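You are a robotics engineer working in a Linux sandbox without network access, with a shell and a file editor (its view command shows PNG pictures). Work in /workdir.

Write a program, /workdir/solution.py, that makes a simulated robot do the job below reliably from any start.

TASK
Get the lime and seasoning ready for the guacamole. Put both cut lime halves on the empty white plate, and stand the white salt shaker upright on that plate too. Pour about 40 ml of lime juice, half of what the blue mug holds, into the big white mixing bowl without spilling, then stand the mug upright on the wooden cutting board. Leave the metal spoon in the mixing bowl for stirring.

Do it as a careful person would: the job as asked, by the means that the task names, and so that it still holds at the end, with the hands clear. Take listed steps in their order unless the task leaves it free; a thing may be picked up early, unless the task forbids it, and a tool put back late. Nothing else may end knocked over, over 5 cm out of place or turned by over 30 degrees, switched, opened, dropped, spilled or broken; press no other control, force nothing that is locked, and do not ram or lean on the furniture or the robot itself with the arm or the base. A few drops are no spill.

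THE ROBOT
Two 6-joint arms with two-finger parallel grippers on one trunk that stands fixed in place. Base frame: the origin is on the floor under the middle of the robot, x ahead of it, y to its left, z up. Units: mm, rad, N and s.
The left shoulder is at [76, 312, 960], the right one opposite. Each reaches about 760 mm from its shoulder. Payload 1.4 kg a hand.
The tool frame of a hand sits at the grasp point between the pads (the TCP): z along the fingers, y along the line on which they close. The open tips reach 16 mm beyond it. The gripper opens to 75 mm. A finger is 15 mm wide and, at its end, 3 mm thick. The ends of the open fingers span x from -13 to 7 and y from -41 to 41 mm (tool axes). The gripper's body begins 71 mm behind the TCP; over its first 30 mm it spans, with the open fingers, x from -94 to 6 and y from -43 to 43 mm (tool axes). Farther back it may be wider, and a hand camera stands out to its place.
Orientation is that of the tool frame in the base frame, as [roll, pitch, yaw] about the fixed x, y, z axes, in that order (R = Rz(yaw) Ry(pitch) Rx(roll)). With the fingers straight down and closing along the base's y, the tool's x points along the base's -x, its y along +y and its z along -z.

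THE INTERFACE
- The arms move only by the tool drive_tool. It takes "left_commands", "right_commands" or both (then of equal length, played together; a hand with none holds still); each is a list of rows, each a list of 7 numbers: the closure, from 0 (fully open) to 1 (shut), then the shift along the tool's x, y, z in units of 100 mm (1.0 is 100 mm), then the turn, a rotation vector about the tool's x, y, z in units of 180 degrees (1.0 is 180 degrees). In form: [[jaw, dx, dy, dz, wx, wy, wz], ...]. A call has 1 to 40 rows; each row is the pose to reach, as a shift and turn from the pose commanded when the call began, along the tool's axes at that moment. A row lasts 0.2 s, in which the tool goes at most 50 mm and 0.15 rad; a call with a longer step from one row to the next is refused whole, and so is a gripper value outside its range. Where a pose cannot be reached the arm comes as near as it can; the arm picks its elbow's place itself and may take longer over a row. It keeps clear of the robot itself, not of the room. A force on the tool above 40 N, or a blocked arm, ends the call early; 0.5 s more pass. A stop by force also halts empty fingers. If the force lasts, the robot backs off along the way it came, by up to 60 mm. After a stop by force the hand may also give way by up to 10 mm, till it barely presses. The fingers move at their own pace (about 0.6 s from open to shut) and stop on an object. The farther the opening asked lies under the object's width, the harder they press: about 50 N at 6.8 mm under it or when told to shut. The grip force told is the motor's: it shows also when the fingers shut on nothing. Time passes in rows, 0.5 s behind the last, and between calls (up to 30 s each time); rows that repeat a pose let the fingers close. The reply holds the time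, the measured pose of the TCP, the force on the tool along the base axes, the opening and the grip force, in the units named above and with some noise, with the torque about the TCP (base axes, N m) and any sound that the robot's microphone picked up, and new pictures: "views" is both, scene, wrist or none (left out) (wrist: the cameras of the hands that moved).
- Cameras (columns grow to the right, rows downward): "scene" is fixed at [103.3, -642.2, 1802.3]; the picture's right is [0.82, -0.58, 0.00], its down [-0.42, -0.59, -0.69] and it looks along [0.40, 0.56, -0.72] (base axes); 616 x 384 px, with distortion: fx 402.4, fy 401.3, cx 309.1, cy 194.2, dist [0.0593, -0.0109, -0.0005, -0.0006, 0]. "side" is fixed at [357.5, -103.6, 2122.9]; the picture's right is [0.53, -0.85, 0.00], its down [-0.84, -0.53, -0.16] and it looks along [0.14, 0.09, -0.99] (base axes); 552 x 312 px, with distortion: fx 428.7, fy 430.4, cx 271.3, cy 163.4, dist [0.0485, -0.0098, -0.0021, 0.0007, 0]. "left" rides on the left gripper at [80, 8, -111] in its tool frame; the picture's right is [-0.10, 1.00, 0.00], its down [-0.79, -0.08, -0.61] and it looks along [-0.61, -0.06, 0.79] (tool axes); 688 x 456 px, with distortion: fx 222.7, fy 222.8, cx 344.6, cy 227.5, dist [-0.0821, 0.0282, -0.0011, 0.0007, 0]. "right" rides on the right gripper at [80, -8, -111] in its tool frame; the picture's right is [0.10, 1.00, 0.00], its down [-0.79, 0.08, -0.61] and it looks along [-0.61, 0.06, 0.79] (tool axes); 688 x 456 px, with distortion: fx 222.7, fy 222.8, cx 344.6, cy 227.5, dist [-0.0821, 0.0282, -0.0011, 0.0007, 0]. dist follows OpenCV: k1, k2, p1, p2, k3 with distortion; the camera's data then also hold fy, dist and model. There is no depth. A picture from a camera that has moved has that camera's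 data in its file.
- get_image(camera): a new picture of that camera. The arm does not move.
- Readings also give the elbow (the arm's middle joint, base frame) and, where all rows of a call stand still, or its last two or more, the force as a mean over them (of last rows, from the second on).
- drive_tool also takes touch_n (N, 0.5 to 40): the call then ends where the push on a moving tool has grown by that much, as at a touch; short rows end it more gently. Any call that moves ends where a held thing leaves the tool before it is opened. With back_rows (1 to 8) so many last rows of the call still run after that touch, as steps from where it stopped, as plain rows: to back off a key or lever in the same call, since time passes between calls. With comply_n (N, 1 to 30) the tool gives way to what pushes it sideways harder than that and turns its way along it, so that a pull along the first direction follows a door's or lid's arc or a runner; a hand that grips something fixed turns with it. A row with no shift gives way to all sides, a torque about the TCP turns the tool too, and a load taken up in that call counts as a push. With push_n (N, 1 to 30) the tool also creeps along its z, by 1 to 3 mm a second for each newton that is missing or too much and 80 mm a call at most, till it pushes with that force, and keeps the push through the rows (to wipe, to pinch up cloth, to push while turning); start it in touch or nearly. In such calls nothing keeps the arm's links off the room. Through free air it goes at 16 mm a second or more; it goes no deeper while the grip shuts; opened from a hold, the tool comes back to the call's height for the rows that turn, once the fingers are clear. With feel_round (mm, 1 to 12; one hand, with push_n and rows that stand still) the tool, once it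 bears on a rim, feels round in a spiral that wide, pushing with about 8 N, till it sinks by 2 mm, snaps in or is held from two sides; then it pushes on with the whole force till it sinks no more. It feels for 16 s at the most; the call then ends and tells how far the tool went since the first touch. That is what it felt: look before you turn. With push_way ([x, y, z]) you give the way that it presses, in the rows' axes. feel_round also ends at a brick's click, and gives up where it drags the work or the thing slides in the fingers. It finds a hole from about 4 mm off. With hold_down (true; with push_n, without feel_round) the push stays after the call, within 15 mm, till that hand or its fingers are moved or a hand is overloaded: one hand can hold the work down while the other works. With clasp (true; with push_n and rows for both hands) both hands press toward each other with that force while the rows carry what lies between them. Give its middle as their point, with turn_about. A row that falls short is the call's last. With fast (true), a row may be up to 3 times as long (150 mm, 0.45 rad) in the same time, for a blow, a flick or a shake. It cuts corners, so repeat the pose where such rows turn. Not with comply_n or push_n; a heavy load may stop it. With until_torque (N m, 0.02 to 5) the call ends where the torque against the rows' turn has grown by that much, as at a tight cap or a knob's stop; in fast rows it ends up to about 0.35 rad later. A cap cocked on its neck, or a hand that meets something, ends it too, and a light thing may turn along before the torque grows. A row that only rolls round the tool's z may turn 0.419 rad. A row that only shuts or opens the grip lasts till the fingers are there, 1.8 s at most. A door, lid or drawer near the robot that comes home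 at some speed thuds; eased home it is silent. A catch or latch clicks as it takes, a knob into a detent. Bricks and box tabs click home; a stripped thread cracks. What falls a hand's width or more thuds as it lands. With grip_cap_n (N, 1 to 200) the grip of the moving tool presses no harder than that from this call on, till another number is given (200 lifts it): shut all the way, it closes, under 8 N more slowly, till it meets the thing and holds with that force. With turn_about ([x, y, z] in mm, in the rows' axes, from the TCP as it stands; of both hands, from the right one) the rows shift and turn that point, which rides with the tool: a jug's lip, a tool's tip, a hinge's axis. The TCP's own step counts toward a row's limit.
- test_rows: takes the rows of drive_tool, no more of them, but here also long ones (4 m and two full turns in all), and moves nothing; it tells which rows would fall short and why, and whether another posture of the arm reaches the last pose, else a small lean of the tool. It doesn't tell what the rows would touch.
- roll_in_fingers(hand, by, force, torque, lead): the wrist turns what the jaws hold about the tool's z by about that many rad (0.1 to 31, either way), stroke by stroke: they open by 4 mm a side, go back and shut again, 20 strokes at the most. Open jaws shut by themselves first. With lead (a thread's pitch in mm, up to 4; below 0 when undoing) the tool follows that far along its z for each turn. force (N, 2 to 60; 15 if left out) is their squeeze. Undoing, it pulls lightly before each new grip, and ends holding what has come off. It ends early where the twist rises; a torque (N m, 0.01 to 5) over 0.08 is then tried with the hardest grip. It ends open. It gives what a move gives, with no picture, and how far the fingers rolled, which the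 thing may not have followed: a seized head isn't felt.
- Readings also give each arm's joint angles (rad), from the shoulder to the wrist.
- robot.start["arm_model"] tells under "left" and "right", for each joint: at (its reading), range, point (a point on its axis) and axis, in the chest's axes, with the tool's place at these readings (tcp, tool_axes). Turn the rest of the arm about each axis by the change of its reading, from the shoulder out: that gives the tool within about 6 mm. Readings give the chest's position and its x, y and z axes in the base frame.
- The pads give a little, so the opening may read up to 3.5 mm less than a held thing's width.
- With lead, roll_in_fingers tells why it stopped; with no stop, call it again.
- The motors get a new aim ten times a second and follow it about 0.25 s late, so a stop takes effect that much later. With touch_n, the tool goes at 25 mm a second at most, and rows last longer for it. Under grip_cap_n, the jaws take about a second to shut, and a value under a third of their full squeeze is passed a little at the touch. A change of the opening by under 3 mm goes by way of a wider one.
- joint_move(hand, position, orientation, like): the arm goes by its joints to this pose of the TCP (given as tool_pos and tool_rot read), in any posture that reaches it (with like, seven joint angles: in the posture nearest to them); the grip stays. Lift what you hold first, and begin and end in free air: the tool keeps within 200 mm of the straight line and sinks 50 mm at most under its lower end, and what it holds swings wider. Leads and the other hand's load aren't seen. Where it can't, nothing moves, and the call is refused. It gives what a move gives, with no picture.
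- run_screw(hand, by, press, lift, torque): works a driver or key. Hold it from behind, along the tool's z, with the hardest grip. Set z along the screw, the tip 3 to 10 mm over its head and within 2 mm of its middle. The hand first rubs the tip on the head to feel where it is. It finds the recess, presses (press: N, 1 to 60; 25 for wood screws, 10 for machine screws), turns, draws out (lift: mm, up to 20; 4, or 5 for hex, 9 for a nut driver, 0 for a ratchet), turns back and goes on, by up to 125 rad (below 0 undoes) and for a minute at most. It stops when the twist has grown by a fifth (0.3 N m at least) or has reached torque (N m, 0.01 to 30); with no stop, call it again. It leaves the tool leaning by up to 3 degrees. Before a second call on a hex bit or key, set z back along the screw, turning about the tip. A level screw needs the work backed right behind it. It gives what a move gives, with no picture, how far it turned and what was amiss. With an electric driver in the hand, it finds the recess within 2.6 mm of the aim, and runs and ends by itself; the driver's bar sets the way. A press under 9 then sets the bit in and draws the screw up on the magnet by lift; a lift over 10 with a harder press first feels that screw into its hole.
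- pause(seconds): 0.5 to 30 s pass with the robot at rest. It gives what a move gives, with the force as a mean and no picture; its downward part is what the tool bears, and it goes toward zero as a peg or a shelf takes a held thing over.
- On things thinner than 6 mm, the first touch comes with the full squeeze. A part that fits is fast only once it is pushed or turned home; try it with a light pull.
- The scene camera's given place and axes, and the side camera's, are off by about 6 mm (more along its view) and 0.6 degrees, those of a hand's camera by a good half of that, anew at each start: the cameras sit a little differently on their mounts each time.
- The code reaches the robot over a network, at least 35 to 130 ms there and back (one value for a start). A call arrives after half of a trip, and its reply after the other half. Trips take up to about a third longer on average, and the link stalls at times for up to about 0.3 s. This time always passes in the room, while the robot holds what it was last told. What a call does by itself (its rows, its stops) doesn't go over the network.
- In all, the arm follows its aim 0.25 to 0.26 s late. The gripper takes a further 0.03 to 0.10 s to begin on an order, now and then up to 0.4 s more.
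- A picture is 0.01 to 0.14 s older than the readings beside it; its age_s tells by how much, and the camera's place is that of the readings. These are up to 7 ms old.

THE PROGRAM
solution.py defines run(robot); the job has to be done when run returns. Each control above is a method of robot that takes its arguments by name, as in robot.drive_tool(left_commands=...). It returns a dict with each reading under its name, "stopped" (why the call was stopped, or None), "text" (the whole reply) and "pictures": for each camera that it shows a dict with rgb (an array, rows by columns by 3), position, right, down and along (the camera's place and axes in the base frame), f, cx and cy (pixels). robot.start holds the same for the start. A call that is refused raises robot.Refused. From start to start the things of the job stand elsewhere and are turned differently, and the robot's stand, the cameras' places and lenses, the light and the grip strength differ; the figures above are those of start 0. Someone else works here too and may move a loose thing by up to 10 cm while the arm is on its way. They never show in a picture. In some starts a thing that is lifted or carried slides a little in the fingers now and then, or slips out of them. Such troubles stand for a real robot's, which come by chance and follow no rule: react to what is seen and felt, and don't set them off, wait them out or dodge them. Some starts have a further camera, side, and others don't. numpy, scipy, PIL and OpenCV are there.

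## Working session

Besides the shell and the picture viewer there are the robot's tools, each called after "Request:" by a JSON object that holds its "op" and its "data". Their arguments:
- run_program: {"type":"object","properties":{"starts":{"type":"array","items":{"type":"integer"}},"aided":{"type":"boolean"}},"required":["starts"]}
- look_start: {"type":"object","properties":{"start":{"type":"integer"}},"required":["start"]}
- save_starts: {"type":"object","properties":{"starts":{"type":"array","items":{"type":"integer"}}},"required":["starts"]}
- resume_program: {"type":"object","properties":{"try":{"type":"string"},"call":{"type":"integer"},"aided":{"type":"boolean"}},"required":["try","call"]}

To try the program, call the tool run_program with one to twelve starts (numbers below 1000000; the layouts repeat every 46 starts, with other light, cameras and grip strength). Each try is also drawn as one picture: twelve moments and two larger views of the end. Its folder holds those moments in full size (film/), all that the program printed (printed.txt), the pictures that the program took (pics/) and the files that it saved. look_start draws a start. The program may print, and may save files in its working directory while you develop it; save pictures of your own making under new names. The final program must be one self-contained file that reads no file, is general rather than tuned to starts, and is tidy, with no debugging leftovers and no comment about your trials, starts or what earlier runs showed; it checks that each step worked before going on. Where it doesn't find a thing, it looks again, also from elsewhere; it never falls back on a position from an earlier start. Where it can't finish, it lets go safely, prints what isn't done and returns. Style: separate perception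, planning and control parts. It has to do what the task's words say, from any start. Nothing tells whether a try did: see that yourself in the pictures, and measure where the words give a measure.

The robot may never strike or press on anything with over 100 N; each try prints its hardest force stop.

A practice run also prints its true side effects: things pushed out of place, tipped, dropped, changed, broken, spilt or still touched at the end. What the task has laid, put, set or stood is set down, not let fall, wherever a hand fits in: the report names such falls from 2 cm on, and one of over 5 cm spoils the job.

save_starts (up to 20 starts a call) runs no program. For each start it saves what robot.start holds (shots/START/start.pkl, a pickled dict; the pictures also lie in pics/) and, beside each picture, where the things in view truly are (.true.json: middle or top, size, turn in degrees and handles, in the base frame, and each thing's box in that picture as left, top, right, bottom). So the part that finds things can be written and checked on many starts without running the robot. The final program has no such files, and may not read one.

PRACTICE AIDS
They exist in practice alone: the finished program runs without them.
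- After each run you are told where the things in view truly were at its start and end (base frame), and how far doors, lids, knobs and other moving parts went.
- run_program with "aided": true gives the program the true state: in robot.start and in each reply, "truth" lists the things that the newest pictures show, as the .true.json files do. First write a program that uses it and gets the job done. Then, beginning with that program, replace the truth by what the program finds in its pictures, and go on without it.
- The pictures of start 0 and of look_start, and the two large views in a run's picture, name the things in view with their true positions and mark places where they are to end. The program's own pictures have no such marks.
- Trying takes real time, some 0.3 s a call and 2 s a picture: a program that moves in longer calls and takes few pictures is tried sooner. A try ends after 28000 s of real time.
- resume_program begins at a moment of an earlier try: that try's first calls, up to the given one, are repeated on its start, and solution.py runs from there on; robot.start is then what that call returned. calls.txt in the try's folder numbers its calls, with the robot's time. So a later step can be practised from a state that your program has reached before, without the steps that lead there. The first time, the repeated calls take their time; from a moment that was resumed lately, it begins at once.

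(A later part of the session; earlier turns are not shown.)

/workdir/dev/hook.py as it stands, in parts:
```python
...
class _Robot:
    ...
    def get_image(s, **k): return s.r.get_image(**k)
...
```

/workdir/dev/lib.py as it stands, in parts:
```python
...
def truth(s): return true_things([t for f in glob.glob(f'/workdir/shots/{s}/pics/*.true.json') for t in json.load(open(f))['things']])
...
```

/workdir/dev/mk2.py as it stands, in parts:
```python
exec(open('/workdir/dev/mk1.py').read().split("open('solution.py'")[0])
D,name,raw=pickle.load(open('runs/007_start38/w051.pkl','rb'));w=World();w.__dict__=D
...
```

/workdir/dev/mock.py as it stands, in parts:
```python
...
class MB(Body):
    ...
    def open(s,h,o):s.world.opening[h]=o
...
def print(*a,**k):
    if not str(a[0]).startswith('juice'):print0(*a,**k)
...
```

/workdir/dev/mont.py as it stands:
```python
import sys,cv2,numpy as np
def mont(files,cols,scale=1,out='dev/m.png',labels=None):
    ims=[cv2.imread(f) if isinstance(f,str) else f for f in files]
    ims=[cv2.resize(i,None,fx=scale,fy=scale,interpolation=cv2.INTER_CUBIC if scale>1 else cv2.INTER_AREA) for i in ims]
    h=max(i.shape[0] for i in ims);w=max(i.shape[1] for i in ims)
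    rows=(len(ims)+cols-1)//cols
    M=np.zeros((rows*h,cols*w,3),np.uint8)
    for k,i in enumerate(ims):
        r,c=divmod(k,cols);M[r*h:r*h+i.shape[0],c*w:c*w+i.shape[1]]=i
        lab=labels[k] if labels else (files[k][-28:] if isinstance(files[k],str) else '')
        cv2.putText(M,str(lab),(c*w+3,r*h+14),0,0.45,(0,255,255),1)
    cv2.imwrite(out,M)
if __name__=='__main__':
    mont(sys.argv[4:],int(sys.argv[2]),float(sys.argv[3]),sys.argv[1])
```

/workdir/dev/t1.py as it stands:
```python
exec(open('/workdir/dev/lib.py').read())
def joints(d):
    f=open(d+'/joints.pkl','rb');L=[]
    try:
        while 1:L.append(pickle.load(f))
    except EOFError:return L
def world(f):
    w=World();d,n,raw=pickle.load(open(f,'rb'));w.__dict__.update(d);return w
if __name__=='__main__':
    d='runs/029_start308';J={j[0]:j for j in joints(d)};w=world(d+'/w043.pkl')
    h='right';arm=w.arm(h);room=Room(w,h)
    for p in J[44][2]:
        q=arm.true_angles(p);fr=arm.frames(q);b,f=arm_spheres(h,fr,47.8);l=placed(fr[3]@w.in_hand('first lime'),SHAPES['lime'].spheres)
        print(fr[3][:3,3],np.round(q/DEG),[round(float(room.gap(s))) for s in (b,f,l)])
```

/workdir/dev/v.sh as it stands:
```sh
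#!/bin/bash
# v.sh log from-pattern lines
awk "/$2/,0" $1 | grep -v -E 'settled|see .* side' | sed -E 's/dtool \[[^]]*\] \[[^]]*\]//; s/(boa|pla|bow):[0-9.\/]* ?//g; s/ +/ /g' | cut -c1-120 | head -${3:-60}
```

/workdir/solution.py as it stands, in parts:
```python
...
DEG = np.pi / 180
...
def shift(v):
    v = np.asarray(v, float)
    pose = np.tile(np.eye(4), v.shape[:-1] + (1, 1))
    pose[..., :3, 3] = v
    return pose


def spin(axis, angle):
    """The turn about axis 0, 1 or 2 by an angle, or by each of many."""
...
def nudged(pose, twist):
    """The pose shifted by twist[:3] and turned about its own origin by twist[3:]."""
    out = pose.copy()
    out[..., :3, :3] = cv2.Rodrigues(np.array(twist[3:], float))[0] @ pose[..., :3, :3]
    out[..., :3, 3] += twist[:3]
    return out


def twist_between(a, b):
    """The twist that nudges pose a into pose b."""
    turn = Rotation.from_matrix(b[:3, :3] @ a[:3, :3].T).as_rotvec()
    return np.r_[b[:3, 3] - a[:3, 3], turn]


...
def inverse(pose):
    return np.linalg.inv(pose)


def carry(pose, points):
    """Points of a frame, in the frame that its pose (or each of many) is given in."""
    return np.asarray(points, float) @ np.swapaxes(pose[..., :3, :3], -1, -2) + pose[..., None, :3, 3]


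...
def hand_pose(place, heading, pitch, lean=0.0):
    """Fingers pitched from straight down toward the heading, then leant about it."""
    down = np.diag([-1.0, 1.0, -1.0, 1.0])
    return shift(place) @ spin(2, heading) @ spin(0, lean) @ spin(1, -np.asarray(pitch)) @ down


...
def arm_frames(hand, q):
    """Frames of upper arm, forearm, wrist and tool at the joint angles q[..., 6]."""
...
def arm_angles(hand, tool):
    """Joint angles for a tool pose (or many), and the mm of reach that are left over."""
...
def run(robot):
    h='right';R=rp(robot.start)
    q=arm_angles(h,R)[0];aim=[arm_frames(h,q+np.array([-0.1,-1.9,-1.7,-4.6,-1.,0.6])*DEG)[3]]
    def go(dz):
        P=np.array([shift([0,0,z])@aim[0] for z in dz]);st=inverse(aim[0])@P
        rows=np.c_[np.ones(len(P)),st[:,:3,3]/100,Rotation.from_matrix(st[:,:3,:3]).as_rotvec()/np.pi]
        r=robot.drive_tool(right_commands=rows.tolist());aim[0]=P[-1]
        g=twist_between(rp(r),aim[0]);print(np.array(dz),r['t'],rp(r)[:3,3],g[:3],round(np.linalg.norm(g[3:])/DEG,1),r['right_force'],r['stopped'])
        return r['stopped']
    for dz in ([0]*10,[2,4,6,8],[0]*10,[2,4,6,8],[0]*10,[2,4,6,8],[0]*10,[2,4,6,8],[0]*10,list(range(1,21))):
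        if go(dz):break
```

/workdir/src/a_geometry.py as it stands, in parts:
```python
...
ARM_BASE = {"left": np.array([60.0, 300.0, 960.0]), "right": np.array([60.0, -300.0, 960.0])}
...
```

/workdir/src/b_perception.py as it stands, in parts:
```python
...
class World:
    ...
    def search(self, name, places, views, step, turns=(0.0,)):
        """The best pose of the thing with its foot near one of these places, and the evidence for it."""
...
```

Request:
{"op": "resume_program", "data": {"try": "030_start281", "call": 109}}

```text
start 281: the program ran to its end; ended at 204 s after 10 calls; force stops 0; side effects: mug tipped; mug is still touched; picture: runs/031_start281/film.png
truly, at the start (base frame, mm): lime half middle [618.0, -184.0, 948.0], turned -180.0 degrees; side plate top [670.0, -415.0, 921.0], turned -180.0 degrees; lime half middle [554.0, -178.0, 948.0], turned -140.0 degrees; salt shaker middle [713.0, -223.0, 980.0], turned 85.0 degrees; mug middle [522.0, -30.0, 982.0], turned 180.0 degrees; mixing bowl middle [710.0, -10.0, 983.0], turned 180.0 degrees; cutting board top [624.0, -40.0, 935.0], turned 180.0 degrees; spoon middle [507.0, 128.0, 944.0], turned -55.0 degrees; red onion middle [430.0, 600.0, 948.0], turned 180.0 degrees; dishwasher start button middle [412.0, 10.0, 825.0], slid to -0.0 (shut 0.0, open 2.0); cilantro bunch middle [429.0, 747.0, 953.0], turned 180.0 degrees; side plate middle [670.0, -415.0, 925.0], turned -180.0 degrees; dishwasher power button middle [412.0, 70.0, 825.0], slid to -0.0 (shut 0.0, open 2.0); dishwasher door middle [443.0, -178.0, 524.0], turned to -0.0 degrees (shut 0.0, open 88.0); cutlery drawer middle [517.0, 565.0, 752.0], slid to 0.0 (shut 0.0, open 360.0); cutting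 board middle [624.0, -40.0, 925.0], turned -179.0 degrees
truly, at the end (base frame, mm): lime half middle [685.0, -444.0, 935.0], turned 143.0 degrees; side plate top [670.0, -415.0, 921.0], turned -180.0 degrees; lime half middle [622.0, -402.0, 936.0], turned 177.0 degrees; salt shaker middle [692.0, -397.0, 967.0], turned 70.0 degrees; mug middle [627.0, 85.0, 1119.0], turned -159.0 degrees; mixing bowl middle [682.0, 58.0, 983.0], turned 180.0 degrees; cutting board top [623.0, -40.0, 935.0], turned -180.0 degrees; spoon middle [507.0, 128.0, 944.0], turned -55.0 degrees; cutting board middle [623.0, -39.0, 925.0], turned -179.0 degrees; kettle switch middle [807.0, 188.0, 953.0], turned to 0.0 degrees (shut 0.0, open 14.0); red onion middle [430.0, 600.0, 948.0], turned 180.0 degrees; honey bottle middle [870.0, -72.0, 981.0], turned 55.0 degrees; kettle lid middle [917.0, 186.0, 1110.0], turned to -0.0 degrees (shut 0.0, open 82.0); dishwasher power button middle [412.0, 70.0, 825.0], slid to -0.0 (shut 0.0, open 2.0); electric kettle middle [899.0, 155.0, 1025.0], turned -120.0 degrees; dishwasher start button middle [412.0, 10.0, 825.0], slid to -0.0 (shut 0.0, open 2.0)
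truly, parts that move: dishwasher start button slides from 0 (shut) to 2 (open) mm: -0 at the start, -0 to -0 on the way, -0 at the end; dishwasher power button slides from 0 (shut) to 2 (open) mm: -0 at the start, -0 to -0 on the way, -0 at the end; dishwasher door turns from 0 (shut) to 88 (open) degrees: -0 at the start, -0 to -0 on the way, -0 at the end; cutlery drawer slides from 0 (shut) to 360 (open) mm: 0 at the start, 0 to 0 on the way, 0 at the end; kettle switch turns from 0 (shut) to 14 (open) degrees: 0 at the start, 0 to 0 on the way, 0 at the end; kettle lid turns from 0 (shut) to 82 (open) degrees: -0 at the start, -0 to -0 on the way, -0 at the end
[0 0 0 0 0 0 0 0 0 0] 186.5 [ 589.1   67.8 1123. ] [-2.7  0.2 49.1] 8.0 [2.1, 1.1, -3.5] None
[2 4 6 8] 188.0 [ 587.4   66.7 1142.3] [-1.   1.3 37.8] 6.6 [-11.0, -3.4, -9.3] None
[0 0 0 0 0 0 0 0 0 0] 190.6 [ 587.4   66.7 1142.5] [-1.   1.3 37.6] 6.6 [-8.5, -3.1, -7.4] None
[2 4 6 8] 191.9 [ 588.    66.9 1146.1] [-1.6  1.1 42. ] 7.2 [-7.3, -3.0, -5.9] None
[0 0 0 0 0 0 0 0 0 0] 194.5 [ 588.1   66.8 1146.1] [-1.7  1.2 42. ] 7.2 [-6.7, -3.2, -6.7] None
[2 4 6 8] 195.9 [ 589.5   67.5 1155.5] [-3.1  0.5 40.6] 7.2 [-11.2, -4.6, -8.2] None
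[0 0 0 0 0 0 0 0 0 0] 198.4 [ 589.5   67.4 1155.8] [-3.1  0.6 40.3] 7.1 [-7.0, -4.0, -7.2] None
[2 4 6 8] 199.8 [ 590.2   67.4 1158.6] [-3.8  0.6 45.5] 7.7 [-8.7, -4.1, -9.0] None
[0 0 0 0 0 0 0 0 0 0] 202.4 [ 588.8   67.1 1169.2] [-2.4  0.9 34.9] 6.4 [-4.4, -1.9, -4.2] None
[ 1  2  3  4  5  6  7  8  9 10 11 12 13 14 15 16 17 18 19 20] 204.3 [ 596.6   70.1 1115.5] [-10.2  -2.1 108.6] 13.9 [2.2, 1.8, -6.8] None
```

```bash
cd /workdir; python - <<'E'
s=open('solution.py').read()
s=s.replace("r['right_force'],r['stopped'])","np.array(r['right_joint angles'])/DEG,arm_angles(h,aim[0])[0]/DEG,round(arm_angles(h,aim[0])[1]),[l for l in r['text'].split('\\n') if not l.startswith(('t:','left_','right_','chest'))])")
s=s.replace("print(np.array(dz),","print(len(dz),dz[-1],")
s=s.replace("([0]*10,[2,4,6,8],[0]*10,[2,4,6,8],[0]*10,[2,4,6,8],[0]*10,[2,4,6,8],[0]*10,list(range(1,21)))","([2,4,6,8],[2,4,6,8],[2,4,6,8],[2,4,6,8],[0]*10,[1,2,3,4,5],[1,2,3,4,5],[1,2,3,4,5],[1,2,3,4,5])")
open('solution.py','w').write(s)
E
```

```text
(no output)
```

Request:
{"op": "resume_program", "data": {"try": "030_start281", "call": 109}}

```text
start 281: the program ran to its end; ended at 196 s after 8 calls; force stops 0; side effects: mug tipped; mug is still touched; picture: runs/032_start281/film.png
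truly, at the start (base frame, mm): lime half middle [618.0, -184.0, 948.0], turned -180.0 degrees; side plate top [670.0, -415.0, 921.0], turned -180.0 degrees; lime half middle [554.0, -178.0, 948.0], turned -140.0 degrees; salt shaker middle [713.0, -223.0, 980.0], turned 85.0 degrees; mug middle [522.0, -30.0, 982.0], turned 180.0 degrees; mixing bowl middle [710.0, -10.0, 983.0], turned 180.0 degrees; cutting board top [624.0, -40.0, 935.0], turned 180.0 degrees; spoon middle [507.0, 128.0, 944.0], turned -55.0 degrees; red onion middle [430.0, 600.0, 948.0], turned 180.0 degrees; dishwasher start button middle [412.0, 10.0, 825.0], slid to -0.0 (shut 0.0, open 2.0); cilantro bunch middle [429.0, 747.0, 953.0], turned 180.0 degrees; side plate middle [670.0, -415.0, 925.0], turned -180.0 degrees; dishwasher power button middle [412.0, 70.0, 825.0], slid to -0.0 (shut 0.0, open 2.0); dishwasher door middle [443.0, -178.0, 524.0], turned to -0.0 degrees (shut 0.0, open 88.0); cutlery drawer middle [517.0, 565.0, 752.0], slid to 0.0 (shut 0.0, open 360.0); cutting board middle [624.0, -40.0, 925.0], turned -179.0 degrees
truly, at the end (base frame, mm): lime half middle [685.0, -444.0, 935.0], turned 143.0 degrees; side plate top [670.0, -415.0, 921.0], turned -180.0 degrees; lime half middle [622.0, -402.0, 936.0], turned 177.0 degrees; salt shaker middle [692.0, -397.0, 967.0], turned 70.0 degrees; mug middle [623.0, 80.0, 1065.0], turned -160.0 degrees; mixing bowl middle [682.0, 58.0, 983.0], turned 180.0 degrees; cutting board top [623.0, -40.0, 935.0], turned -180.0 degrees; spoon middle [507.0, 128.0, 944.0], turned -55.0 degrees; cutting board middle [623.0, -39.0, 925.0], turned -179.0 degrees; kettle switch middle [807.0, 188.0, 953.0], turned to 0.0 degrees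 (shut 0.0, open 14.0); dishwasher power button middle [412.0, 70.0, 825.0], slid to -0.0 (shut 0.0, open 2.0); dishwasher start button middle [412.0, 10.0, 825.0], slid to -0.0 (shut 0.0, open 2.0); honey bottle middle [870.0, -72.0, 981.0], turned 55.0 degrees; red onion middle [430.0, 600.0, 948.0], turned 180.0 degrees; electric kettle middle [899.0, 155.0, 1025.0], turned -120.0 degrees; fork middle [665.0, 355.0, 926.0], turned -3.0 degrees
truly, parts that move: dishwasher start button slides from 0 (shut) to 2 (open) mm: -0 at the start, -0 to -0 on the way, -0 at the end; dishwasher power button slides from 0 (shut) to 2 (open) mm: -0 at the start, -0 to -0 on the way, -0 at the end; dishwasher door turns from 0 (shut) to 88 (open) degrees: -0 at the start, -0 to -0 on the way, -0 at the end; cutlery drawer slides from 0 (shut) to 360 (open) mm: 0 at the start, 0 to 0 on the way, 0 at the end; kettle switch turns from 0 (shut) to 14 (open) degrees: 0 at the start, 0 to 0 on the way, 0 at the end; kettle lid turns from 0 (shut) to 82 (open) degrees: -0 at the start, -0 to -0 on the way, -0 at the end
4 8 185.3 [ 586.7   66.9 1142.1] [-0.3  1.1 38. ] 6.8 [24.6 44.4  0.  42.7 19.4 60.5 58.2] [24.5 43.5 41.  15.  59.5 58.8] 14 ["right joints allow a turn about the tool's z of: [0.873, -2.967]"]
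4 8 186.6 [ 588.    67.4 1149.2] [-1.6  0.6 38.9] 7.1 [24.6 46.4  0.  37.2 23.1 60.5 58.2] [24.5 45.  36.4 18.1 59.5 58.8] 10 ["right joints allow a turn about the tool's z of: [0.873, -2.967]"]
4 8 188.0 [ 588.1   67.3 1156.8] [-1.7  0.7 39.3] 7.1 [24.6 48.1  0.  32.3 26.4 60.4 58.2] [24.5 47.1 30.5 21.8 59.5 58.8] 6 ["right joints allow a turn about the tool's z of: [0.873, -1.047]"]
4 8 189.4 [ 589.8   67.3 1162.6] [-3.4  0.7 41.5] 7.2 [24.5 52.   0.  23.2 31.6 60.4 58.2] [24.5 51.2 20.6 27.6 59.5 58.8] 1 ["right joints allow a turn about the tool's z of: [0.873, 0.0]"]
10 0 192.0 [ 589.6   67.2 1162.3] [-3.2  0.8 41.8] 7.3 [24.5 52.   0.  23.2 31.8 60.4 58.2] [24.5 51.2 20.6 27.6 59.5 58.8] 1 ["right joints allow a turn about the tool's z of: [0.873, 0.0]"]
5 5 193.5 [ 590.6   68.  1148. ] [-4.2  0.  61.1] 9.9 [24.5 53.9  0.  21.1 34.5 60.4 58.1] [24.5 54.1 13.8 31.6 59.5 58.8] -2 ['right hand out of reach, approached as far as the arm can: row 5 (row 5: the arm is stretched; short by 3.0 mm and 0.0 rad)', "right joints allow a turn about the tool's z of: [0.175, 0.0]"]
5 5 195.1 [ 591.    67.6 1152.3] [-4.6  0.4 61.8] 9.4 [24.5 56.4  0.  15.4 37.3 60.3 58.2] [24.5 53.6 13.8 32.  59.5 58.8] -5 ["right joints allow a turn about the tool's z of: [0.175, 0.0]"]
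5 5 196.4 [ 589.    65.6 1118.6] [ -2.6   2.4 100.5] 15.9 [24.6 55.6  0.  20.4 39.6 61.2 58. ] [24.5 53.2 13.8 32.4 59.5 58.8] -8 ['right hand out of reach, approached as far as the arm can: row 1 (row 1: the arm is stretched; short by 3.0 mm and 0.0 rad)', "right joints allow a turn about the tool's z of: [1.047, 0.0]", 'stops so far: 1', 'stopped in row 2 (right hand): the arm was blocked; the commanded pose is now the measured one']
```

```bash
cd /workdir; cat src/a*.py > solution.py; cat >> solution.py <<'E'
np.set_printoptions(precision=1, suppress=True, linewidth=200)
h='left'
def rp(r):
    p=shift(r[h+'_tool_pos']);p[:3,:3]=Rotation.from_euler('xyz',r[h+'_tool_rot']).as_matrix();return p
def run(robot):
    aim=[rp(robot.start)];last=[None]
    def send(P,tag=None):
        P=np.array(P);st=inverse(aim[0])@P
        rows=np.c_[np.ones(len(P)),st[:,:3,3]/100,Rotation.from_matrix(st[:,:3,:3]).as_rotvec()/np.pi]
        r=robot.drive_tool(left_commands=rows.tolist());aim[0]=P[-1];last[0]=rp(r)
        if r['stopped']:
            k=int(re.search(r'row (\d+)',r['stopped'])[1]);g=twist_between(rp(r),P[k-1]);aim[0]=rp(r)
        else:g=twist_between(rp(r),aim[0])
        if tag:print(tag,len(P),rp(r)[:3,3],'gap',round(np.linalg.norm(g[:3])),round(np.linalg.norm(g[3:])/DEG,1),'F',r['left_force'][2],(r['stopped'] or '')[:20])
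        return r['stopped']
    def to(G,n=15,tag=None):
        t=twist_between(aim[0],G);return send([nudged(aim[0],t*k/n) for k in range(1,n+1)],tag)
    to(hand_pose([330,400,1080],0,50*DEG),25);T=hand_pose([560,400,990],0,50*DEG);to(T);z0=925
    def dz(L):return [shift([0,0,z])@aim[0] for z in L]
    def touch():to(T,6);to(shift([0,0,-70])@T,6,'touch')
    touch();send(dz(-2.5*np.arange(1,41)),'slow')
    touch();send(dz([-20,-40,-60]+[-70]*10),'70 hold')
    touch();send(dz([-20,-40]+[-45]*15),'45 hold')
    touch();send(dz([-20,-40]+[-35]*15),'35 hold')
    touch();send(dz([-20,-40,-60,-70]),'70 end');send(dz([0]*10),'  then still')
    touch();send(dz([-20,-40,-60,-70]),'70 end');send(dz(-1.*np.arange(1,11)),'  then on')
    touch();send(dz([-20,-40]),'40 end');send(dz(-1.*np.arange(1,31)),'  then on')
    touch();send([nudged(aim[0],np.r_[0,0,-10,0,.5*k*DEG,0]) for k in range(1,41)],'turn')
    to(T,6)
E
```

```text
(no output)
```

Request:
{"op": "resume_program", "data": {"try": "029_start276", "call": 4}}

```text
start 276: the program ran to its end; ended at 80 s after 30 calls; force stops 7, the hardest at 40 N; side effects: none; picture: runs/033_start276/film.png
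truly, at the start (base frame, mm): lime half middle [618.0, -184.0, 948.0], turned -180.0 degrees; side plate top [637.0, -434.0, 921.0], turned -87.0 degrees; lime half middle [554.0, -178.0, 948.0], turned -140.0 degrees; salt shaker middle [752.0, -193.0, 980.0], turned -82.0 degrees; mug middle [480.0, -12.0, 982.0], turned 75.0 degrees; mixing bowl middle [710.0, -10.0, 983.0], turned 180.0 degrees; cutting board top [624.0, -40.0, 935.0], turned 180.0 degrees; spoon middle [612.0, 166.0, 944.0], turned 176.0 degrees; red onion middle [430.0, 600.0, 948.0], turned 180.0 degrees; dishwasher start button middle [412.0, 10.0, 825.0], slid to -0.0 (shut 0.0, open 2.0); side plate middle [637.0, -434.0, 925.0], turned -87.0 degrees; cilantro bunch middle [429.0, 747.0, 953.0], turned 180.0 degrees; dishwasher power button middle [412.0, 70.0, 825.0], slid to -0.0 (shut 0.0, open 2.0); dishwasher door middle [443.0, -178.0, 524.0], turned to -0.0 degrees (shut 0.0, open 88.0); cutlery drawer middle [517.0, 565.0, 752.0], slid to 0.0 (shut 0.0, open 360.0); cutting board middle [624.0, -40.0, 925.0], turned -179.0 degrees
truly, at the end (base frame, mm): lime half middle [618.0, -184.0, 948.0], turned -180.0 degrees; side plate top [637.0, -434.0, 921.0], turned -87.0 degrees; lime half middle [554.0, -178.0, 948.0], turned -140.0 degrees; salt shaker middle [752.0, -193.0, 980.0], turned -82.0 degrees; mug middle [480.0, -12.0, 982.0], turned 75.0 degrees; mixing bowl middle [710.0, -10.0, 983.0], turned 180.0 degrees; cutting board top [624.0, -40.0, 935.0], turned 180.0 degrees; spoon middle [612.0, 166.0, 944.0], turned 176.0 degrees; fork middle [665.0, 355.0, 926.0], turned -3.0 degrees; red onion middle [430.0, 600.0, 948.0], turned 180.0 degrees; cutlery drawer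 middle [517.0, 565.0, 752.0], slid to 0.0 (shut 0.0, open 360.0); red tub lid middle [850.0, 365.0, 920.0], turned -172.0 degrees; kettle switch middle [807.0, 188.0, 953.0], turned to 0.0 degrees (shut 0.0, open 14.0); cilantro bunch middle [429.0, 747.0, 953.0], turned 180.0 degrees; dishwasher power button middle [412.0, 70.0, 825.0], slid to -0.0 (shut 0.0, open 2.0); potato masher middle [880.0, 620.0, 945.0], turned -90.0 degrees
truly, parts that move: dishwasher start button slides from 0 (shut) to 2 (open) mm: -0 at the start, -0 to -0 on the way, -0 at the end; dishwasher power button slides from 0 (shut) to 2 (open) mm: -0 at the start, -0 to -0 on the way, -0 at the end; dishwasher door turns from 0 (shut) to 88 (open) degrees: -0 at the start, -0 to -0 on the way, -0 at the end; cutlery drawer slides from 0 (shut) to 360 (open) mm: 0 at the start, 0 to 0 on the way, 0 at the end; kettle switch turns from 0 (shut) to 14 (open) degrees: 0 at the start, 0 to 0 on the way, 0 at the end
touch 6 [563.9 399.7 941.4] gap 22 2.1 F 5.3 
slow 40 [577.8 404.9 941.8] gap 118 8.5 F 2.5 stopped in row 38 (l
touch 6 [564.3 402.6 940.1] gap 21 2.5 F 11.5 
70 hold 13 [567.  404.7 942.6] gap 83 4.6 F 0.6 stopped in row 3 (le
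touch 6 [562.2 400.8 940.6] gap 21 1.9 F 9.4 
45 hold 17 [566.  402.2 942.6] gap 68 4.4 F 1.9 stopped in row 3 (le
touch 6 [562.1 401.2 940.6] gap 21 1.6 F 10.3 
35 hold 17 [567.9 404.  942.6] gap 58 6.2 F 2.3 stopped in row 4 (le
touch 6 [559.9 400.7 940.6] gap 21 1.3 F 9.0 
70 end 4 [561.6 402.9 942.5] gap 83 2.8 F 1.9 stopped in row 3 (le
  then still 10 [561.9 402.7 942.5] gap 0 0.1 F 1.5 
touch 6 [562.1 400.4 940.6] gap 21 1.7 F 9.7 
70 end 4 [569.2 403.8 942.4] gap 93 5.9 F 3.0 stopped in row 4 (le
  then on 10 [571.7 404.1 941.8] gap 10 1.3 F 5.1 
touch 6 [561.3 400.2 940.7] gap 21 1.7 F 9.5 
40 end 2 [564.5 402.5 942.4] gap 63 4.7 F 2.1 stopped in row 2 (le
  then on 30 [571.5 404.4 940.5] gap 29 3.6 F 7.8 
touch 6 [563.  400.9 940.7] gap 21 1.5 F 9.0 
turn 40 [570.5 401.6 938. ] gap 30 4.5 F 4.4
```

```bash
cd /workdir; export OMP_NUM_THREADS=1; cat > dev/t4.py <<'E'
exec(open('/workdir/dev/t1.py').read().split("if __name__")[0])
d=sys.argv[1]
for c,h,poses,read,q,load,F in joints(d):
    if int(sys.argv[2])<=c<=int(sys.argv[3]):
        a=twist_between(read,poses[-1]);print(c,h,len(poses),read[:3,3],a[:3],round(np.linalg.norm(a[3:])/DEG,1),np.array(q)/DEG,(arm_angles(h,poses[-1])[0]-arm_angles(h,read)[0])/DEG)
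E
python dev/t4.py runs/029_start279 86 100
```

```text
86 left 31 [ 466.9   50.  1049.5] [ 5.  -6.2 26.3] 6.0 [ 19.3  16.9   0.   84.1  34.9  44.6 -33.2] [-0.2 -1.1 -1.3 -2.8 -2.7 -0.3]
90 left 31 [ 629.9  -58.8 1093.4] [ 0.6 -2.1 64.7] 9.7 [29.6 44.8  0.  47.6 16.7 91.6 54. ] [ 0.1 -2.6 -1.6 -5.5  0.1  0.8]
91 left 10 [ 628.   -57.1 1117.8] [-0.2 -0.8 59.4] 9.1 [29.5 43.3  0.  46.8 16.5 91.5 53.8] [ 0.1 -2.2 -1.6 -5.4  0.   0.4]
94 left 15 [ 624.8  -58.2 1115.2] [-1.5  2.4 58.1] 9.1 [28.8 37.8  0.  64.9 -3.  89.5 65.6] [-0.3 -2.1 -1.1 -5.9 -0.6  0.7]
95 left 5 [ 624.7  -57.9 1112.4] [ 0.1  2.4 56.6] 9.1 [28.8 37.8  0.  65.  -2.7 89.5 65.6] [-0.4 -1.9 -1.2 -6.  -0.7  0.7]
99 left 34 [ 626.3  -51.8 1104.4] [-2.7  3.4 55.7] 8.6 [ 27.4  37.1   0.   75.4 -18.   86.8  77.1] [-0.3 -1.9 -1.4 -5.3 -0.5  0.7]
```

```bash
cd /workdir; cat src/a*.py > solution.py; cat >> solution.py <<'E'
np.set_printoptions(precision=1, suppress=True, linewidth=200)
h='left'
def rp(r):
    p=shift(r[h+'_tool_pos']);p[:3,:3]=Rotation.from_euler('xyz',r[h+'_tool_rot']).as_matrix();return p
def run(robot):
    q=arm_angles(h,rp(robot.start))[0]+np.array([-0.3,-2.1,-1.1,-5.9,-0.6,0.7])*DEG
    aim=[arm_frames(h,q)[3]];last=[rp(robot.start)]
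    def send(P,tag=None):
        P=np.array(P);st=inverse(aim[0])@P
        rows=np.c_[np.ones(len(P)),st[:,:3,3]/100,Rotation.from_matrix(st[:,:3,:3]).as_rotvec()/np.pi]
        r=robot.drive_tool(left_commands=rows.tolist());aim[0]=P[-1];before=last[0];last[0]=rp(r)
        if r['stopped']:
            k=int(re.search(r'row (\d+)',r['stopped'])[1]);g=twist_between(before,P[k-1]);aim[0]=rp(r)
        else:g=twist_between(rp(r),aim[0])
        if tag:print(tag,len(P),rp(r)[:3,3],'gap',round(np.linalg.norm(g[:3])),round(np.linalg.norm(g[3:])/DEG,1),(r['stopped'] or '')[11:60],'OOR'*('out of reach' in r['text']))
        return r['stopped']
    def to(G,n=15,tag=None):
        t=twist_between(aim[0],G);return send([nudged(aim[0],t*k/n) for k in range(1,n+1)],tag)
    def dz(L):return [shift([0,0,z])@aim[0] for z in L]
    send(dz([0]*8),'still')
    T=shift([-30,20,50])@aim[0];to(T,5,'up')
    for i in range(3):
        send(dz([0]*8),'still');send(dz(np.arange(1,13)*1.),'1mm')
        if send(dz(np.arange(1,8)*-2.),'down'):break
    for v in (.3,2,4):
        to(T,8,'up');send(dz(np.arange(1,1+min(int(30/v),40))*v),f'{v}mm')
E
```

```text
(no output)
```

Request:
{"op": "resume_program", "data": {"try": "029_start279", "call": 94}}

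```text
start 279: the program ran to its end; ended at 225 s after 17 calls; force stops 0; side effects: mug tipped; mug is still touched; picture: runs/034_start279/film.png
truly, at the start (base frame, mm): lime half middle [618.0, -184.0, 948.0], turned -180.0 degrees; side plate top [638.0, -461.0, 921.0], turned 166.0 degrees; lime half middle [554.0, -178.0, 948.0], turned -140.0 degrees; salt shaker middle [779.0, -247.0, 980.0], turned 169.0 degrees; mug middle [485.0, -2.0, 982.0], turned 108.0 degrees; mixing bowl middle [710.0, -10.0, 983.0], turned 180.0 degrees; cutting board top [624.0, -40.0, 935.0], turned 180.0 degrees; spoon middle [604.0, 183.0, 944.0], turned -179.0 degrees; red onion middle [430.0, 600.0, 948.0], turned 180.0 degrees; dishwasher start button middle [412.0, 10.0, 825.0], slid to -0.0 (shut 0.0, open 2.0); cilantro bunch middle [429.0, 747.0, 953.0], turned 180.0 degrees; side plate middle [638.0, -461.0, 925.0], turned 166.0 degrees; dishwasher power button middle [412.0, 70.0, 825.0], slid to -0.0 (shut 0.0, open 2.0); dishwasher door middle [443.0, -178.0, 524.0], turned to -0.0 degrees (shut 0.0, open 88.0); cutlery drawer middle [517.0, 565.0, 752.0], slid to 0.0 (shut 0.0, open 360.0); cutting board middle [624.0, -40.0, 925.0], turned -179.0 degrees
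truly, at the end (base frame, mm): lime half middle [669.0, -450.0, 935.0], turned 172.0 degrees; side plate top [638.0, -461.0, 921.0], turned 166.0 degrees; lime half middle [606.0, -447.0, 935.0], turned -178.0 degrees; salt shaker middle [638.0, -490.0, 967.0], turned 147.0 degrees; mug middle [630.0, -49.0, 1191.0], turned 175.0 degrees; mixing bowl middle [710.0, -10.0, 983.0], turned -180.0 degrees; cutting board top [623.0, -40.0, 935.0], turned -180.0 degrees; spoon middle [604.0, 183.0, 944.0], turned -179.0 degrees; cutting board middle [623.0, -40.0, 925.0], turned -179.0 degrees; honey bottle middle [870.0, -72.0, 981.0], turned 55.0 degrees; lid middle [870.0, -72.0, 925.0], turned 55.0 degrees; kettle switch middle [807.0, 188.0, 953.0], turned to 0.0 degrees (shut 0.0, open 14.0); kettle lid middle [917.0, 186.0, 1110.0], turned to -0.0 degrees (shut 0.0, open 82.0); lid middle [904.0, -282.0, 1080.0], turned -92.0 degrees; dishwasher start button middle [412.0, 10.0, 825.0], slid to -0.0 (shut 0.0, open 2.0); electric kettle middle [899.0, 155.0, 1025.0], turned -120.0 degrees
truly, parts that move: dishwasher start button slides from 0 (shut) to 2 (open) mm: -0 at the start, -0 to -0 on the way, -0 at the end; dishwasher power button slides from 0 (shut) to 2 (open) mm: -0 at the start, -0 to -0 on the way, -0 at the end; dishwasher door turns from 0 (shut) to 88 (open) degrees: -0 at the start, -0 to -0 on the way, -0 at the end; cutlery drawer slides from 0 (shut) to 360 (open) mm: 0 at the start, 0 to 0 on the way, 0 at the end; kettle switch turns from 0 (shut) to 14 (open) degrees: 0 at the start, 0 to 0 on the way, 0 at the end; tea box lid turns from 0 (shut) to 100 (open) degrees: -0 at the start, -0 to -0 on the way, -0 at the end; kettle lid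 turns from 0 (shut) to 82 (open) degrees: -0 at the start, -0 to -0 on the way, -0 at the end
still 8 [ 624.3  -57.9 1113. ] gap 58 9.0  
up 5 [ 599.3  -39.8 1159.2] gap 62 9.3  
still 8 [ 599.3  -39.7 1159. ] gap 62 9.3  
1mm 12 [ 597.2  -39.7 1170.7] gap 62 9.6  
down 7 [ 598.2  -39.3 1154.8] gap 64 10.4  
still 8 [ 598.1  -39.2 1154.8] gap 64 10.4  
1mm 12 [ 597.8  -38.9 1168.7] gap 62 9.7  
down 7 [ 598.3  -38.9 1152.5] gap 64 10.4  
still 8 [ 598.3  -38.8 1152.5] gap 64 10.4  
1mm 12 [ 597.8  -38.3 1165.6] gap 63 9.7  
down 7 [ 598.2  -38.6 1150.5] gap 64 10.4  
up 8 [ 598.8  -38.5 1153.9] gap 67 10.0  
0.3mm 40 [ 597.   -37.7 1175.8] gap 57 9.1  
up 8 [ 597.9  -38.1 1161.8] gap 59 9.9  
2mm 15 [ 594.4  -37.6 1201.2] gap 49 8.4  
up 8 [ 599.   -38.7 1154.1] gap 67 10.7  
4mm 7 [ 594.8  -37.3 1199.5] gap 49 8.4
```

```bash
cd /workdir; dev/v.sh runs/030_start287/log.txt '^PLAN salt' 44 | grep -v '^ see' ; grep -A30 '^PLAN salt' runs/030_start287/log.txt | grep -E 'settled|see' | cut -c1-70 | head -12;  grep -E 'arm right' runs/030_start287/log.txt
```

```text
PLAN salt right cost 3.70 stop
PARK left cpu 34
 call 63 t=108.6 r rows 2 at [ 657.8 -361. 992.9] p48 lead [-3.7 -1.1 7.9] F [0.4, 0.5, 0.3] w 72.0 g 0.1 
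 call 64 t=111.0 r rows 9 at [ 729.4 -167.1 1060. ] p80 lead [ 0.3 -1.6 1.7] F [10.8, 1.8, 2.2] w 72.0 g 0.1 
 call 67 t=114.6 r rows 7 at [ 764. -167. 1035.6] p80 lead [ 1.1 -1.2 -6.7] F [-7.1, -0.4, -1.0] w 72.0 g 0.0 
 call 68 t=116.0 r rows 4 at [ 762.2 -164. 1031.5] p80 lead [-1.8 2.3 -0.6] F [3.6, -0.2, 0.1] w 72.0 g 0.1 
 call 70 t=118.3 r rows 5 at [ 782.7 -161.4 1025. ] p81 lead [ 0.3 -0.3 -12.3] F [5.4, 1.2, 1.8] w 72.0 g 0.0 
 call 71 t=119.5 r rows 3 at [ 781.7 -160.1 1013.7] p80 lead [-0.7 2.1 -1.5] F [-0.3, -0.9, 0.4] w 72.0 g 0.1 
 call 72 t=120.6 r rows 3 at [ 782.5 -163.1 1014.8] p79 lead [ 0.4 0.5 -3.6] F [-5.0, -1.2, -0.1] w 72.0 g 0.0 
 call 73 t=122.1 r rows 4 at [ 782.3 -159.7 1016.1] p80 lead [-1.2 2.8 4.9] F [-3.7, -2.1, -1.0] w 72.0 g 0.2 
TAKE salt right cpu 36
 call 74 t=125.5 r rows 3 at [ 782.2 -159.5 1018.4] p80 lead [-1.1 2.6 2.6] F [-3.6, -1.4, -0.1] w 0.2 g 40.0 {'grip_cap
## Trouble: the fingers shut to 0 mm on the salt
RECOVER cpu 36
 call 75 t=126.7 r rows 2 at [ 782.8 -159.2 1016. ] p80 lead [-1.7 2.4 5. ] F [-3.1, -0.4, -0.3] w 25.1 g 0.0 
 call 76 t=128.7 r rows 7 at [ 733.5 -168. 1051.4] p80 lead [-2.7 3.4 7.1] F [6.5, 1.7, 0.6] w 25.1 g 0.0 
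PLAN salt right cost 3.73 stop
PARK left cpu 41
 call 79 t=136.3 r rows 2 at [ 733.5 -168.5 1050.9] p80 lead [-2.7 3.8 7.6] F [0.7, -0.7, 0.6] w 71.6 g 0.1 
 call 80 t=137.5 r rows 3 at [ 732.4 -168.2 1048.8] p79 lead [-3.5 1.3 10.4] F [5.5, -0.1, -0.7] w 71.6 g 0.1 
 call 81 t=138.9 r rows 4 at [ 729.3 -169.5 1061.5] p80 lead [-1.4 2.9 9.7] F [13.5, 2.8, 1.7] w 71.6 g 0.0 
 call 84 t=142.1 r rows 7 at [ 763.4 -170. 1045.1] p81 lead [ 1.3 -2.4 -7.2] F [-8.6, -1.8, -1.7] w 71.6 g 0.0 
 call 85 t=143.7 r rows 5 at [ 763.4 -174. 1032.9] p80 lead [ 0.3 -1.3 -13.1] F [-0.2, 0.7, 2.3] w 71.6 g 0.0 
 search salt [ 802.3 -172.6 935. ] yaw 0 merit 1.48
 call 89 t=148.6 r rows 5 at [ 786.6 -172.6 1024.1] p80 lead [ -0. -2.1 -13.4] F [2.5, 1.0, 2.4] w 71.6 g 0.1 
 call 90 t=150.6 r rows 7 at [ 787.5 -174.4 1026.2] p82 lead [-1. -1.6 11.4] F [4.1, 1.0, -0.7] w 71.6 g 0.0 
 call 91 t=152.0 r rows 4 at [ 785.7 -172.9 1026.7] p81 lead [-1.1 1.5 -2.8] F [0.9, -0.4, 0.3] w 71.6 g 0.1 
 call 92 t=153.4 r rows 4 at [ 785.7 -176. 1012.7] p80 lead [-0.5 0.4 -2.6] F [-6.7, -1.2, -0.7] w 71.6 g 0.1 
TAKE salt right cpu 46
 !! stopped in row 1 (right hand): the held thing left the tool; the commanded pose is now the measured one stopped in r
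## Trouble: the right arm was stopped: stopped in row 1 (right hand): the held thing left the tool; the commanded pose i
RECOVER cpu 46
 call 94 t=157.4 r rows 2 at [ 786.3 -174.2 1013.8] p80 lead [ 0.3 -1.3 -0.3] F [1.2, -0.5, -0.4] w 34.1 g 0.2 
 call 95 t=159.4 r rows 7 at [ 735.9 -180.5 1048.6] p79 lead [-1.4 0.8 7.9] F [11.2, 1.6, 0.7] w 34.1 g 0.2 
   settled [ 1.6 -2.4 -1.2]
  see 65 right dtool [ 0.  -0.6 -0.2] [-0.  0. -0.] boa:0.12/0.74 bow:
  see 66 scene dtool [0. 0. 0.] [0. 0. 0.] boa:0.70/0.89 bow:0.90/1.00
   settled [0.1 0.3 2.6]
  see 69 right dtool [-0.2 -0.4  0.3] [-0.1  0.   0. ] boa:0.15/0.77 b
   settled [-0.1 -1.3  2.6]
  see 77 scene dtool [0. 0. 0.] [0. 0. 0.] boa:0.70/0.87 bow:0.93/1.00
  see 78 side dtool [0. 0. 0.] [0. 0. 0.] boa:0.66/0.93 bow:1.00/1.00 
   settled [ 1.5  1.5 -2.7]
  see 82 right dtool [ 0.2  0.  -0.4] [0. 0. 0.] boa:0.12/0.68 bow:0.5
  see 83 scene dtool [0. 0. 0.] [0. 0. 0.] boa:0.71/0.89 bow:0.89/1.00
   settled [0.2 1.3 1.2]
  arm right [ 0.  -0.2  0.  -1.8  0.  -0.9 -6.6 -1.7 -2.3  0.  -0.1  0. ] mount [ 2.   0.2 -3. ]
```

```bash
cd /workdir; cat src/a*.py > solution.py; cat >> solution.py <<'E'
np.set_printoptions(precision=1, suppress=True, linewidth=200)
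h='left'
def rp(r):
    p=shift(r[h+'_tool_pos']);p[:3,:3]=Rotation.from_euler('xyz',r[h+'_tool_rot']).as_matrix();return p
def run(robot):
    aim=[rp(robot.start)];last=[None]
    def send(P):
        P=np.array(P);st=inverse(aim[0])@P
        rows=np.c_[np.ones(len(P)),st[:,:3,3]/100,Rotation.from_matrix(st[:,:3,:3]).as_rotvec()/np.pi]
        r=robot.drive_tool(left_commands=rows.tolist());aim[0]=P[-1];last[0]=rp(r)
        if r['stopped']:aim[0]=rp(r);print(r['stopped'][:50])
        return r
    def to(G,n=15):
        t=twist_between(aim[0],G);return send([nudged(aim[0],t*k/n) for k in range(1,n+1)])
    to(hand_pose([330,400,1080],0,50*DEG),25)
    for p,roll,z in ((45,0,975),(75,0,1020),(90,0,1060),(90,45,1040),(90,-45,1040)):
        to(hand_pose([640,440,1090],0,p*DEG)@spin(2,roll*DEG),15);to(hand_pose([640,440,z],0,p*DEG)@spin(2,roll*DEG),6);out=[]
        for k in range(16):
            r=to(shift([0,0,-5])@aim[0],2);T=last[0];gap=T[2,3]-aim[0][2,3]
            out.append(f"{T[2,3]:.0f}/{carry(T,[[87,8,-120]])[0,2]:.0f}")
            if gap>22:break
        print(p,roll,np.arccos(-T[2,2])/DEG,' '.join(out[-8:]),r['left_force'])
        if p==90 and roll==0:robot.get_image(camera='scene');robot.get_image(camera='left')
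        to(shift([0,0,90])@aim[0],6)
E
```

```text
(no output)
```

Request:
{"op": "resume_program", "data": {"try": "029_start276", "call": 4}}

```text
start 276: the program ran to its end; ended at 99 s after 72 calls; force stops 0; side effects: none; picture: runs/035_start276/film.png
truly, at the start (base frame, mm): lime half middle [618.0, -184.0, 948.0], turned -180.0 degrees; side plate top [637.0, -434.0, 921.0], turned -87.0 degrees; lime half middle [554.0, -178.0, 948.0], turned -140.0 degrees; salt shaker middle [752.0, -193.0, 980.0], turned -82.0 degrees; mug middle [480.0, -12.0, 982.0], turned 75.0 degrees; mixing bowl middle [710.0, -10.0, 983.0], turned 180.0 degrees; cutting board top [624.0, -40.0, 935.0], turned 180.0 degrees; spoon middle [612.0, 166.0, 944.0], turned 176.0 degrees; red onion middle [430.0, 600.0, 948.0], turned 180.0 degrees; dishwasher start button middle [412.0, 10.0, 825.0], slid to -0.0 (shut 0.0, open 2.0); side plate middle [637.0, -434.0, 925.0], turned -87.0 degrees; cilantro bunch middle [429.0, 747.0, 953.0], turned 180.0 degrees; dishwasher power button middle [412.0, 70.0, 825.0], slid to -0.0 (shut 0.0, open 2.0); dishwasher door middle [443.0, -178.0, 524.0], turned to -0.0 degrees (shut 0.0, open 88.0); cutlery drawer middle [517.0, 565.0, 752.0], slid to 0.0 (shut 0.0, open 360.0); cutting board middle [624.0, -40.0, 925.0], turned -179.0 degrees
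truly, at the end (base frame, mm): lime half middle [618.0, -184.0, 948.0], turned -180.0 degrees; side plate top [637.0, -434.0, 921.0], turned -87.0 degrees; lime half middle [554.0, -178.0, 948.0], turned -140.0 degrees; salt shaker middle [752.0, -193.0, 980.0], turned -82.0 degrees; mug middle [480.0, -12.0, 982.0], turned 75.0 degrees; mixing bowl middle [710.0, -10.0, 983.0], turned 180.0 degrees; cutting board top [624.0, -40.0, 935.0], turned 180.0 degrees; spoon middle [612.0, 166.0, 944.0], turned 176.0 degrees; fork middle [665.0, 355.0, 926.0], turned -3.0 degrees; red onion middle [430.0, 600.0, 948.0], turned 180.0 degrees; red tub lid middle [850.0, 365.0, 920.0], turned -172.0 degrees; kettle switch middle [807.0, 188.0, 953.0], turned to 0.0 degrees (shut 0.0, open 14.0); cutlery drawer middle [517.0, 565.0, 752.0], slid to 0.0 (shut 0.0, open 360.0); potato masher middle [880.0, 620.0, 945.0], turned -90.0 degrees; avocado pit middle [695.0, 772.0, 953.0], turned -180.0 degrees; unpitted avocado flesh middle [683.0, 770.0, 936.0], turned -172.0 degrees
truly, parts that move: dishwasher start button slides from 0 (shut) to 2 (open) mm: -0 at the start, -0 to -0 on the way, -0 at the end; dishwasher power button slides from 0 (shut) to 2 (open) mm: -0 at the start, -0 to -0 on the way, -0 at the end; dishwasher door turns from 0 (shut) to 88 (open) degrees: -0 at the start, -0 to -0 on the way, -0 at the end; cutlery drawer slides from 0 (shut) to 360 (open) mm: 0 at the start, 0 to 0 on the way, 0 at the end; kettle switch turns from 0 (shut) to 14 (open) degrees: 0 at the start, 0 to 0 on the way, 0 at the end
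45 0 48.01466963230831 948/968 944/964 942/962 942/961 942/960 941/958 941/958 941/956 [1.2, 1.6, 8.7]
75 0 77.8138460855638 1014/957 1008/950 1003/945 997/940 994/936 994/936 995/936 995/935 [-1.6, 1.8, 11.0]
90 0 93.99257122601891 1052/962 1047/956 1042/952 1038/948 1033/942 1031/940 1033/939 1034/939 [-2.5, -1.0, 6.9]
90 45 94.34426442637468 1028/968 1022/962 1017/957 1012/953 1008/948 1007/946 1008/945 1008/945 [-3.1, -0.5, 6.0]
90 -45 94.26472823391407 1028/956 1022/950 1018/946 1013/942 1008/937 1010/937 1010/935 1011/935 [-1.8, 0.1, 6.8]
```

```bash
cd /workdir; cat dev/mkx.py; echo ----; cut -c1-200 dev/x10.py | head -30; export OMP_NUM_THREADS=1; python - <<'E'
exec(open('/workdir/dev/lib.py').read())
L=[]
for n in range(46):
    p=truth(n)['salt'][:3,3];L.append((min(np.hypot(*(p-b)[:2]) for b in ARM_BASE.values()),n,p))
for r,n,p in sorted(L,key=lambda x:-x[0])[:9]:print(n,round(r),p,truth(n)['board'][:2,3],truth(n)['plate'][:2,3])
E
rm -f dev/m.png; d=runs/030_start287; python dev/mont.py dev/m.png 2 1 $d/v069.jpg $d/v077.jpg
```

```text
import pickle,base64,sys
D=pickle.load(open(sys.argv[1],'rb'))[0];D.pop('random')
D=base64.b64encode(pickle.dumps(D,4)).decode()
open('/workdir/dev/x10.py','w').write(f'''
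import base64
THINGS = ("board", "bowl", "mug", "spoon")
def _exp(robot):
    j = Job(robot); w, b = j.world, j.body
    w.__dict__.update(pickle.loads(base64.b64decode("{D}"))); b.note(robot.start)
    h = w.holders["mug"]; b.closure[h] = 1.0; b.weight[h] = 3.0; b.guess_aim(h); hold = w.in_hand("mug")
    j.look(h); log("SEEN", j.look(h, "scene", at=["mug"]), mismatch(hold, w.in_hand("mug")))
    j.put_back("mug"); j.recover(); j.attempt(j.pour); j.attempt(j.stand_mug)
_run = _exp
''')
----

import base64
THINGS = ("board", "bowl", "mug", "spoon")
def _exp(robot):
    j = Job(robot); w, b = j.world, j.body
    w.__dict__.update(pickle.loads(base64.b64decode("gASVSu0AAAAAAAB9lCiMBXNsb3RzlH2UKIwIbGVmdCBhcm2UjBZudW1weS5fY29yZS5tdWx0aWFycmF5lIwMX3JlY29uc3RydWN0lJOUjAVudW1weZSMB25kYXJyYXmUk5RLAIWUQwFilIeUUpQ
    h = w.holders["mug"]; b.closure[h] = 1.0; b.weight[h] = 3.0; b.guess_aim(h); hold = w.in_hand("mug")
    j.look(h); log("SEEN", j.look(h, "scene", at=["mug"]), mismatch(hold, w.in_hand("mug")))
    j.put_back("mug"); j.recover(); j.attempt(j.pour); j.attempt(j.stand_mug)
_run = _exp
4 766 [771.  16. 935.] [674. 210.] [ 647. -195.]
11 756 [ 803. -161.  935.] [674.  10.] [ 687. -404.]
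33 749 [ 798. -174.  935.] [624. -40.] [ 621. -448.]
38 736 [ 782. -159.  935.] [624. -40.] [ 670. -415.]
8 729 [ 783. -206.  935.] [624. -40.] [ 585. -456.]
24 728 [748. -63. 935.] [624.  60.] [ 621. -319.]
21 725 [ 771. -158.  935.] [624. -40.] [ 664. -440.]
30 723 [ 774. -184.  935.] [624. -40.] [ 556. -429.]
3 721 [ 779. -247.  935.] [624. -40.] [ 638. -461.]
```

View /workdir/dev/m.png

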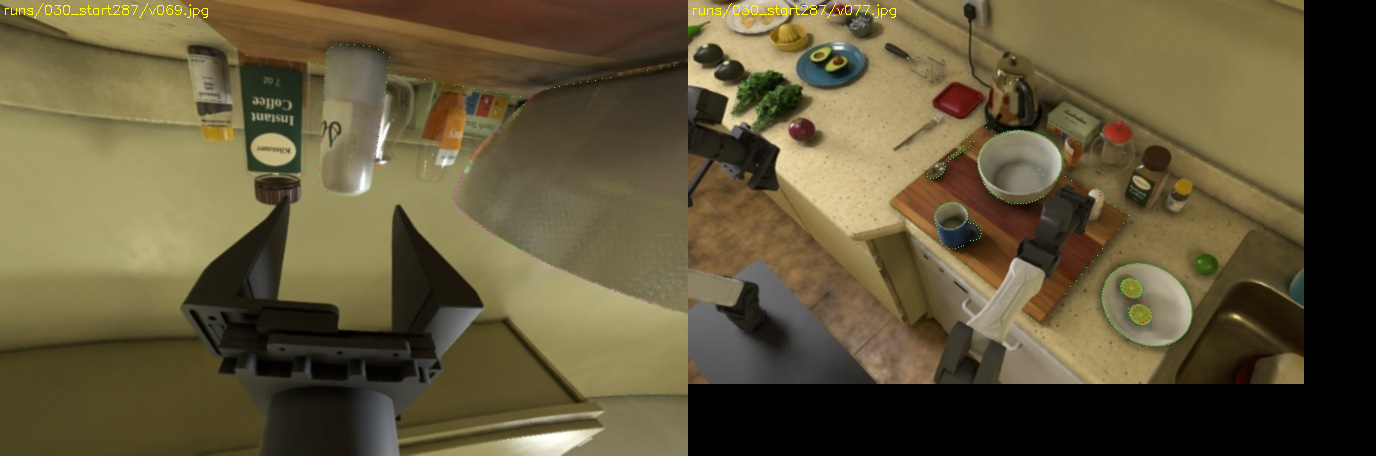

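```bash
cd /workdir; cat src/a*.py > solution.py; cat >> solution.py <<'E'
np.set_printoptions(precision=1, suppress=True, linewidth=200)
h='right'
def rp(r):
    p=shift(r[h+'_tool_pos']);p[:3,:3]=Rotation.from_euler('xyz',r[h+'_tool_rot']).as_matrix();return p
def salt(r):return [t.get('centre') for t in r.get('truth',[]) if t['name']=='salt shaker'][:1]
def run(robot):
    r=robot.get_image(camera='right');print(salt(r),rp(robot.start)[:3,3])
    r=robot.drive_tool(right_commands=[[1,0,0,0,0,0,0]]*3,grip_cap_n=4,views='wrist');print(r['right_width'],r['right_gripper_force'],salt(r),r['stopped'])
    r=robot.pause(seconds=2);print(r['right_width'])
    r=robot.drive_tool(right_commands=[[1,-.01*k,0,-.015*k,0,0,0] for k in range(1,21)],views='wrist');print(r['right_width'],salt(r),rp(r)[:3,3],r['stopped'])
E
```

```text
(no output)
```

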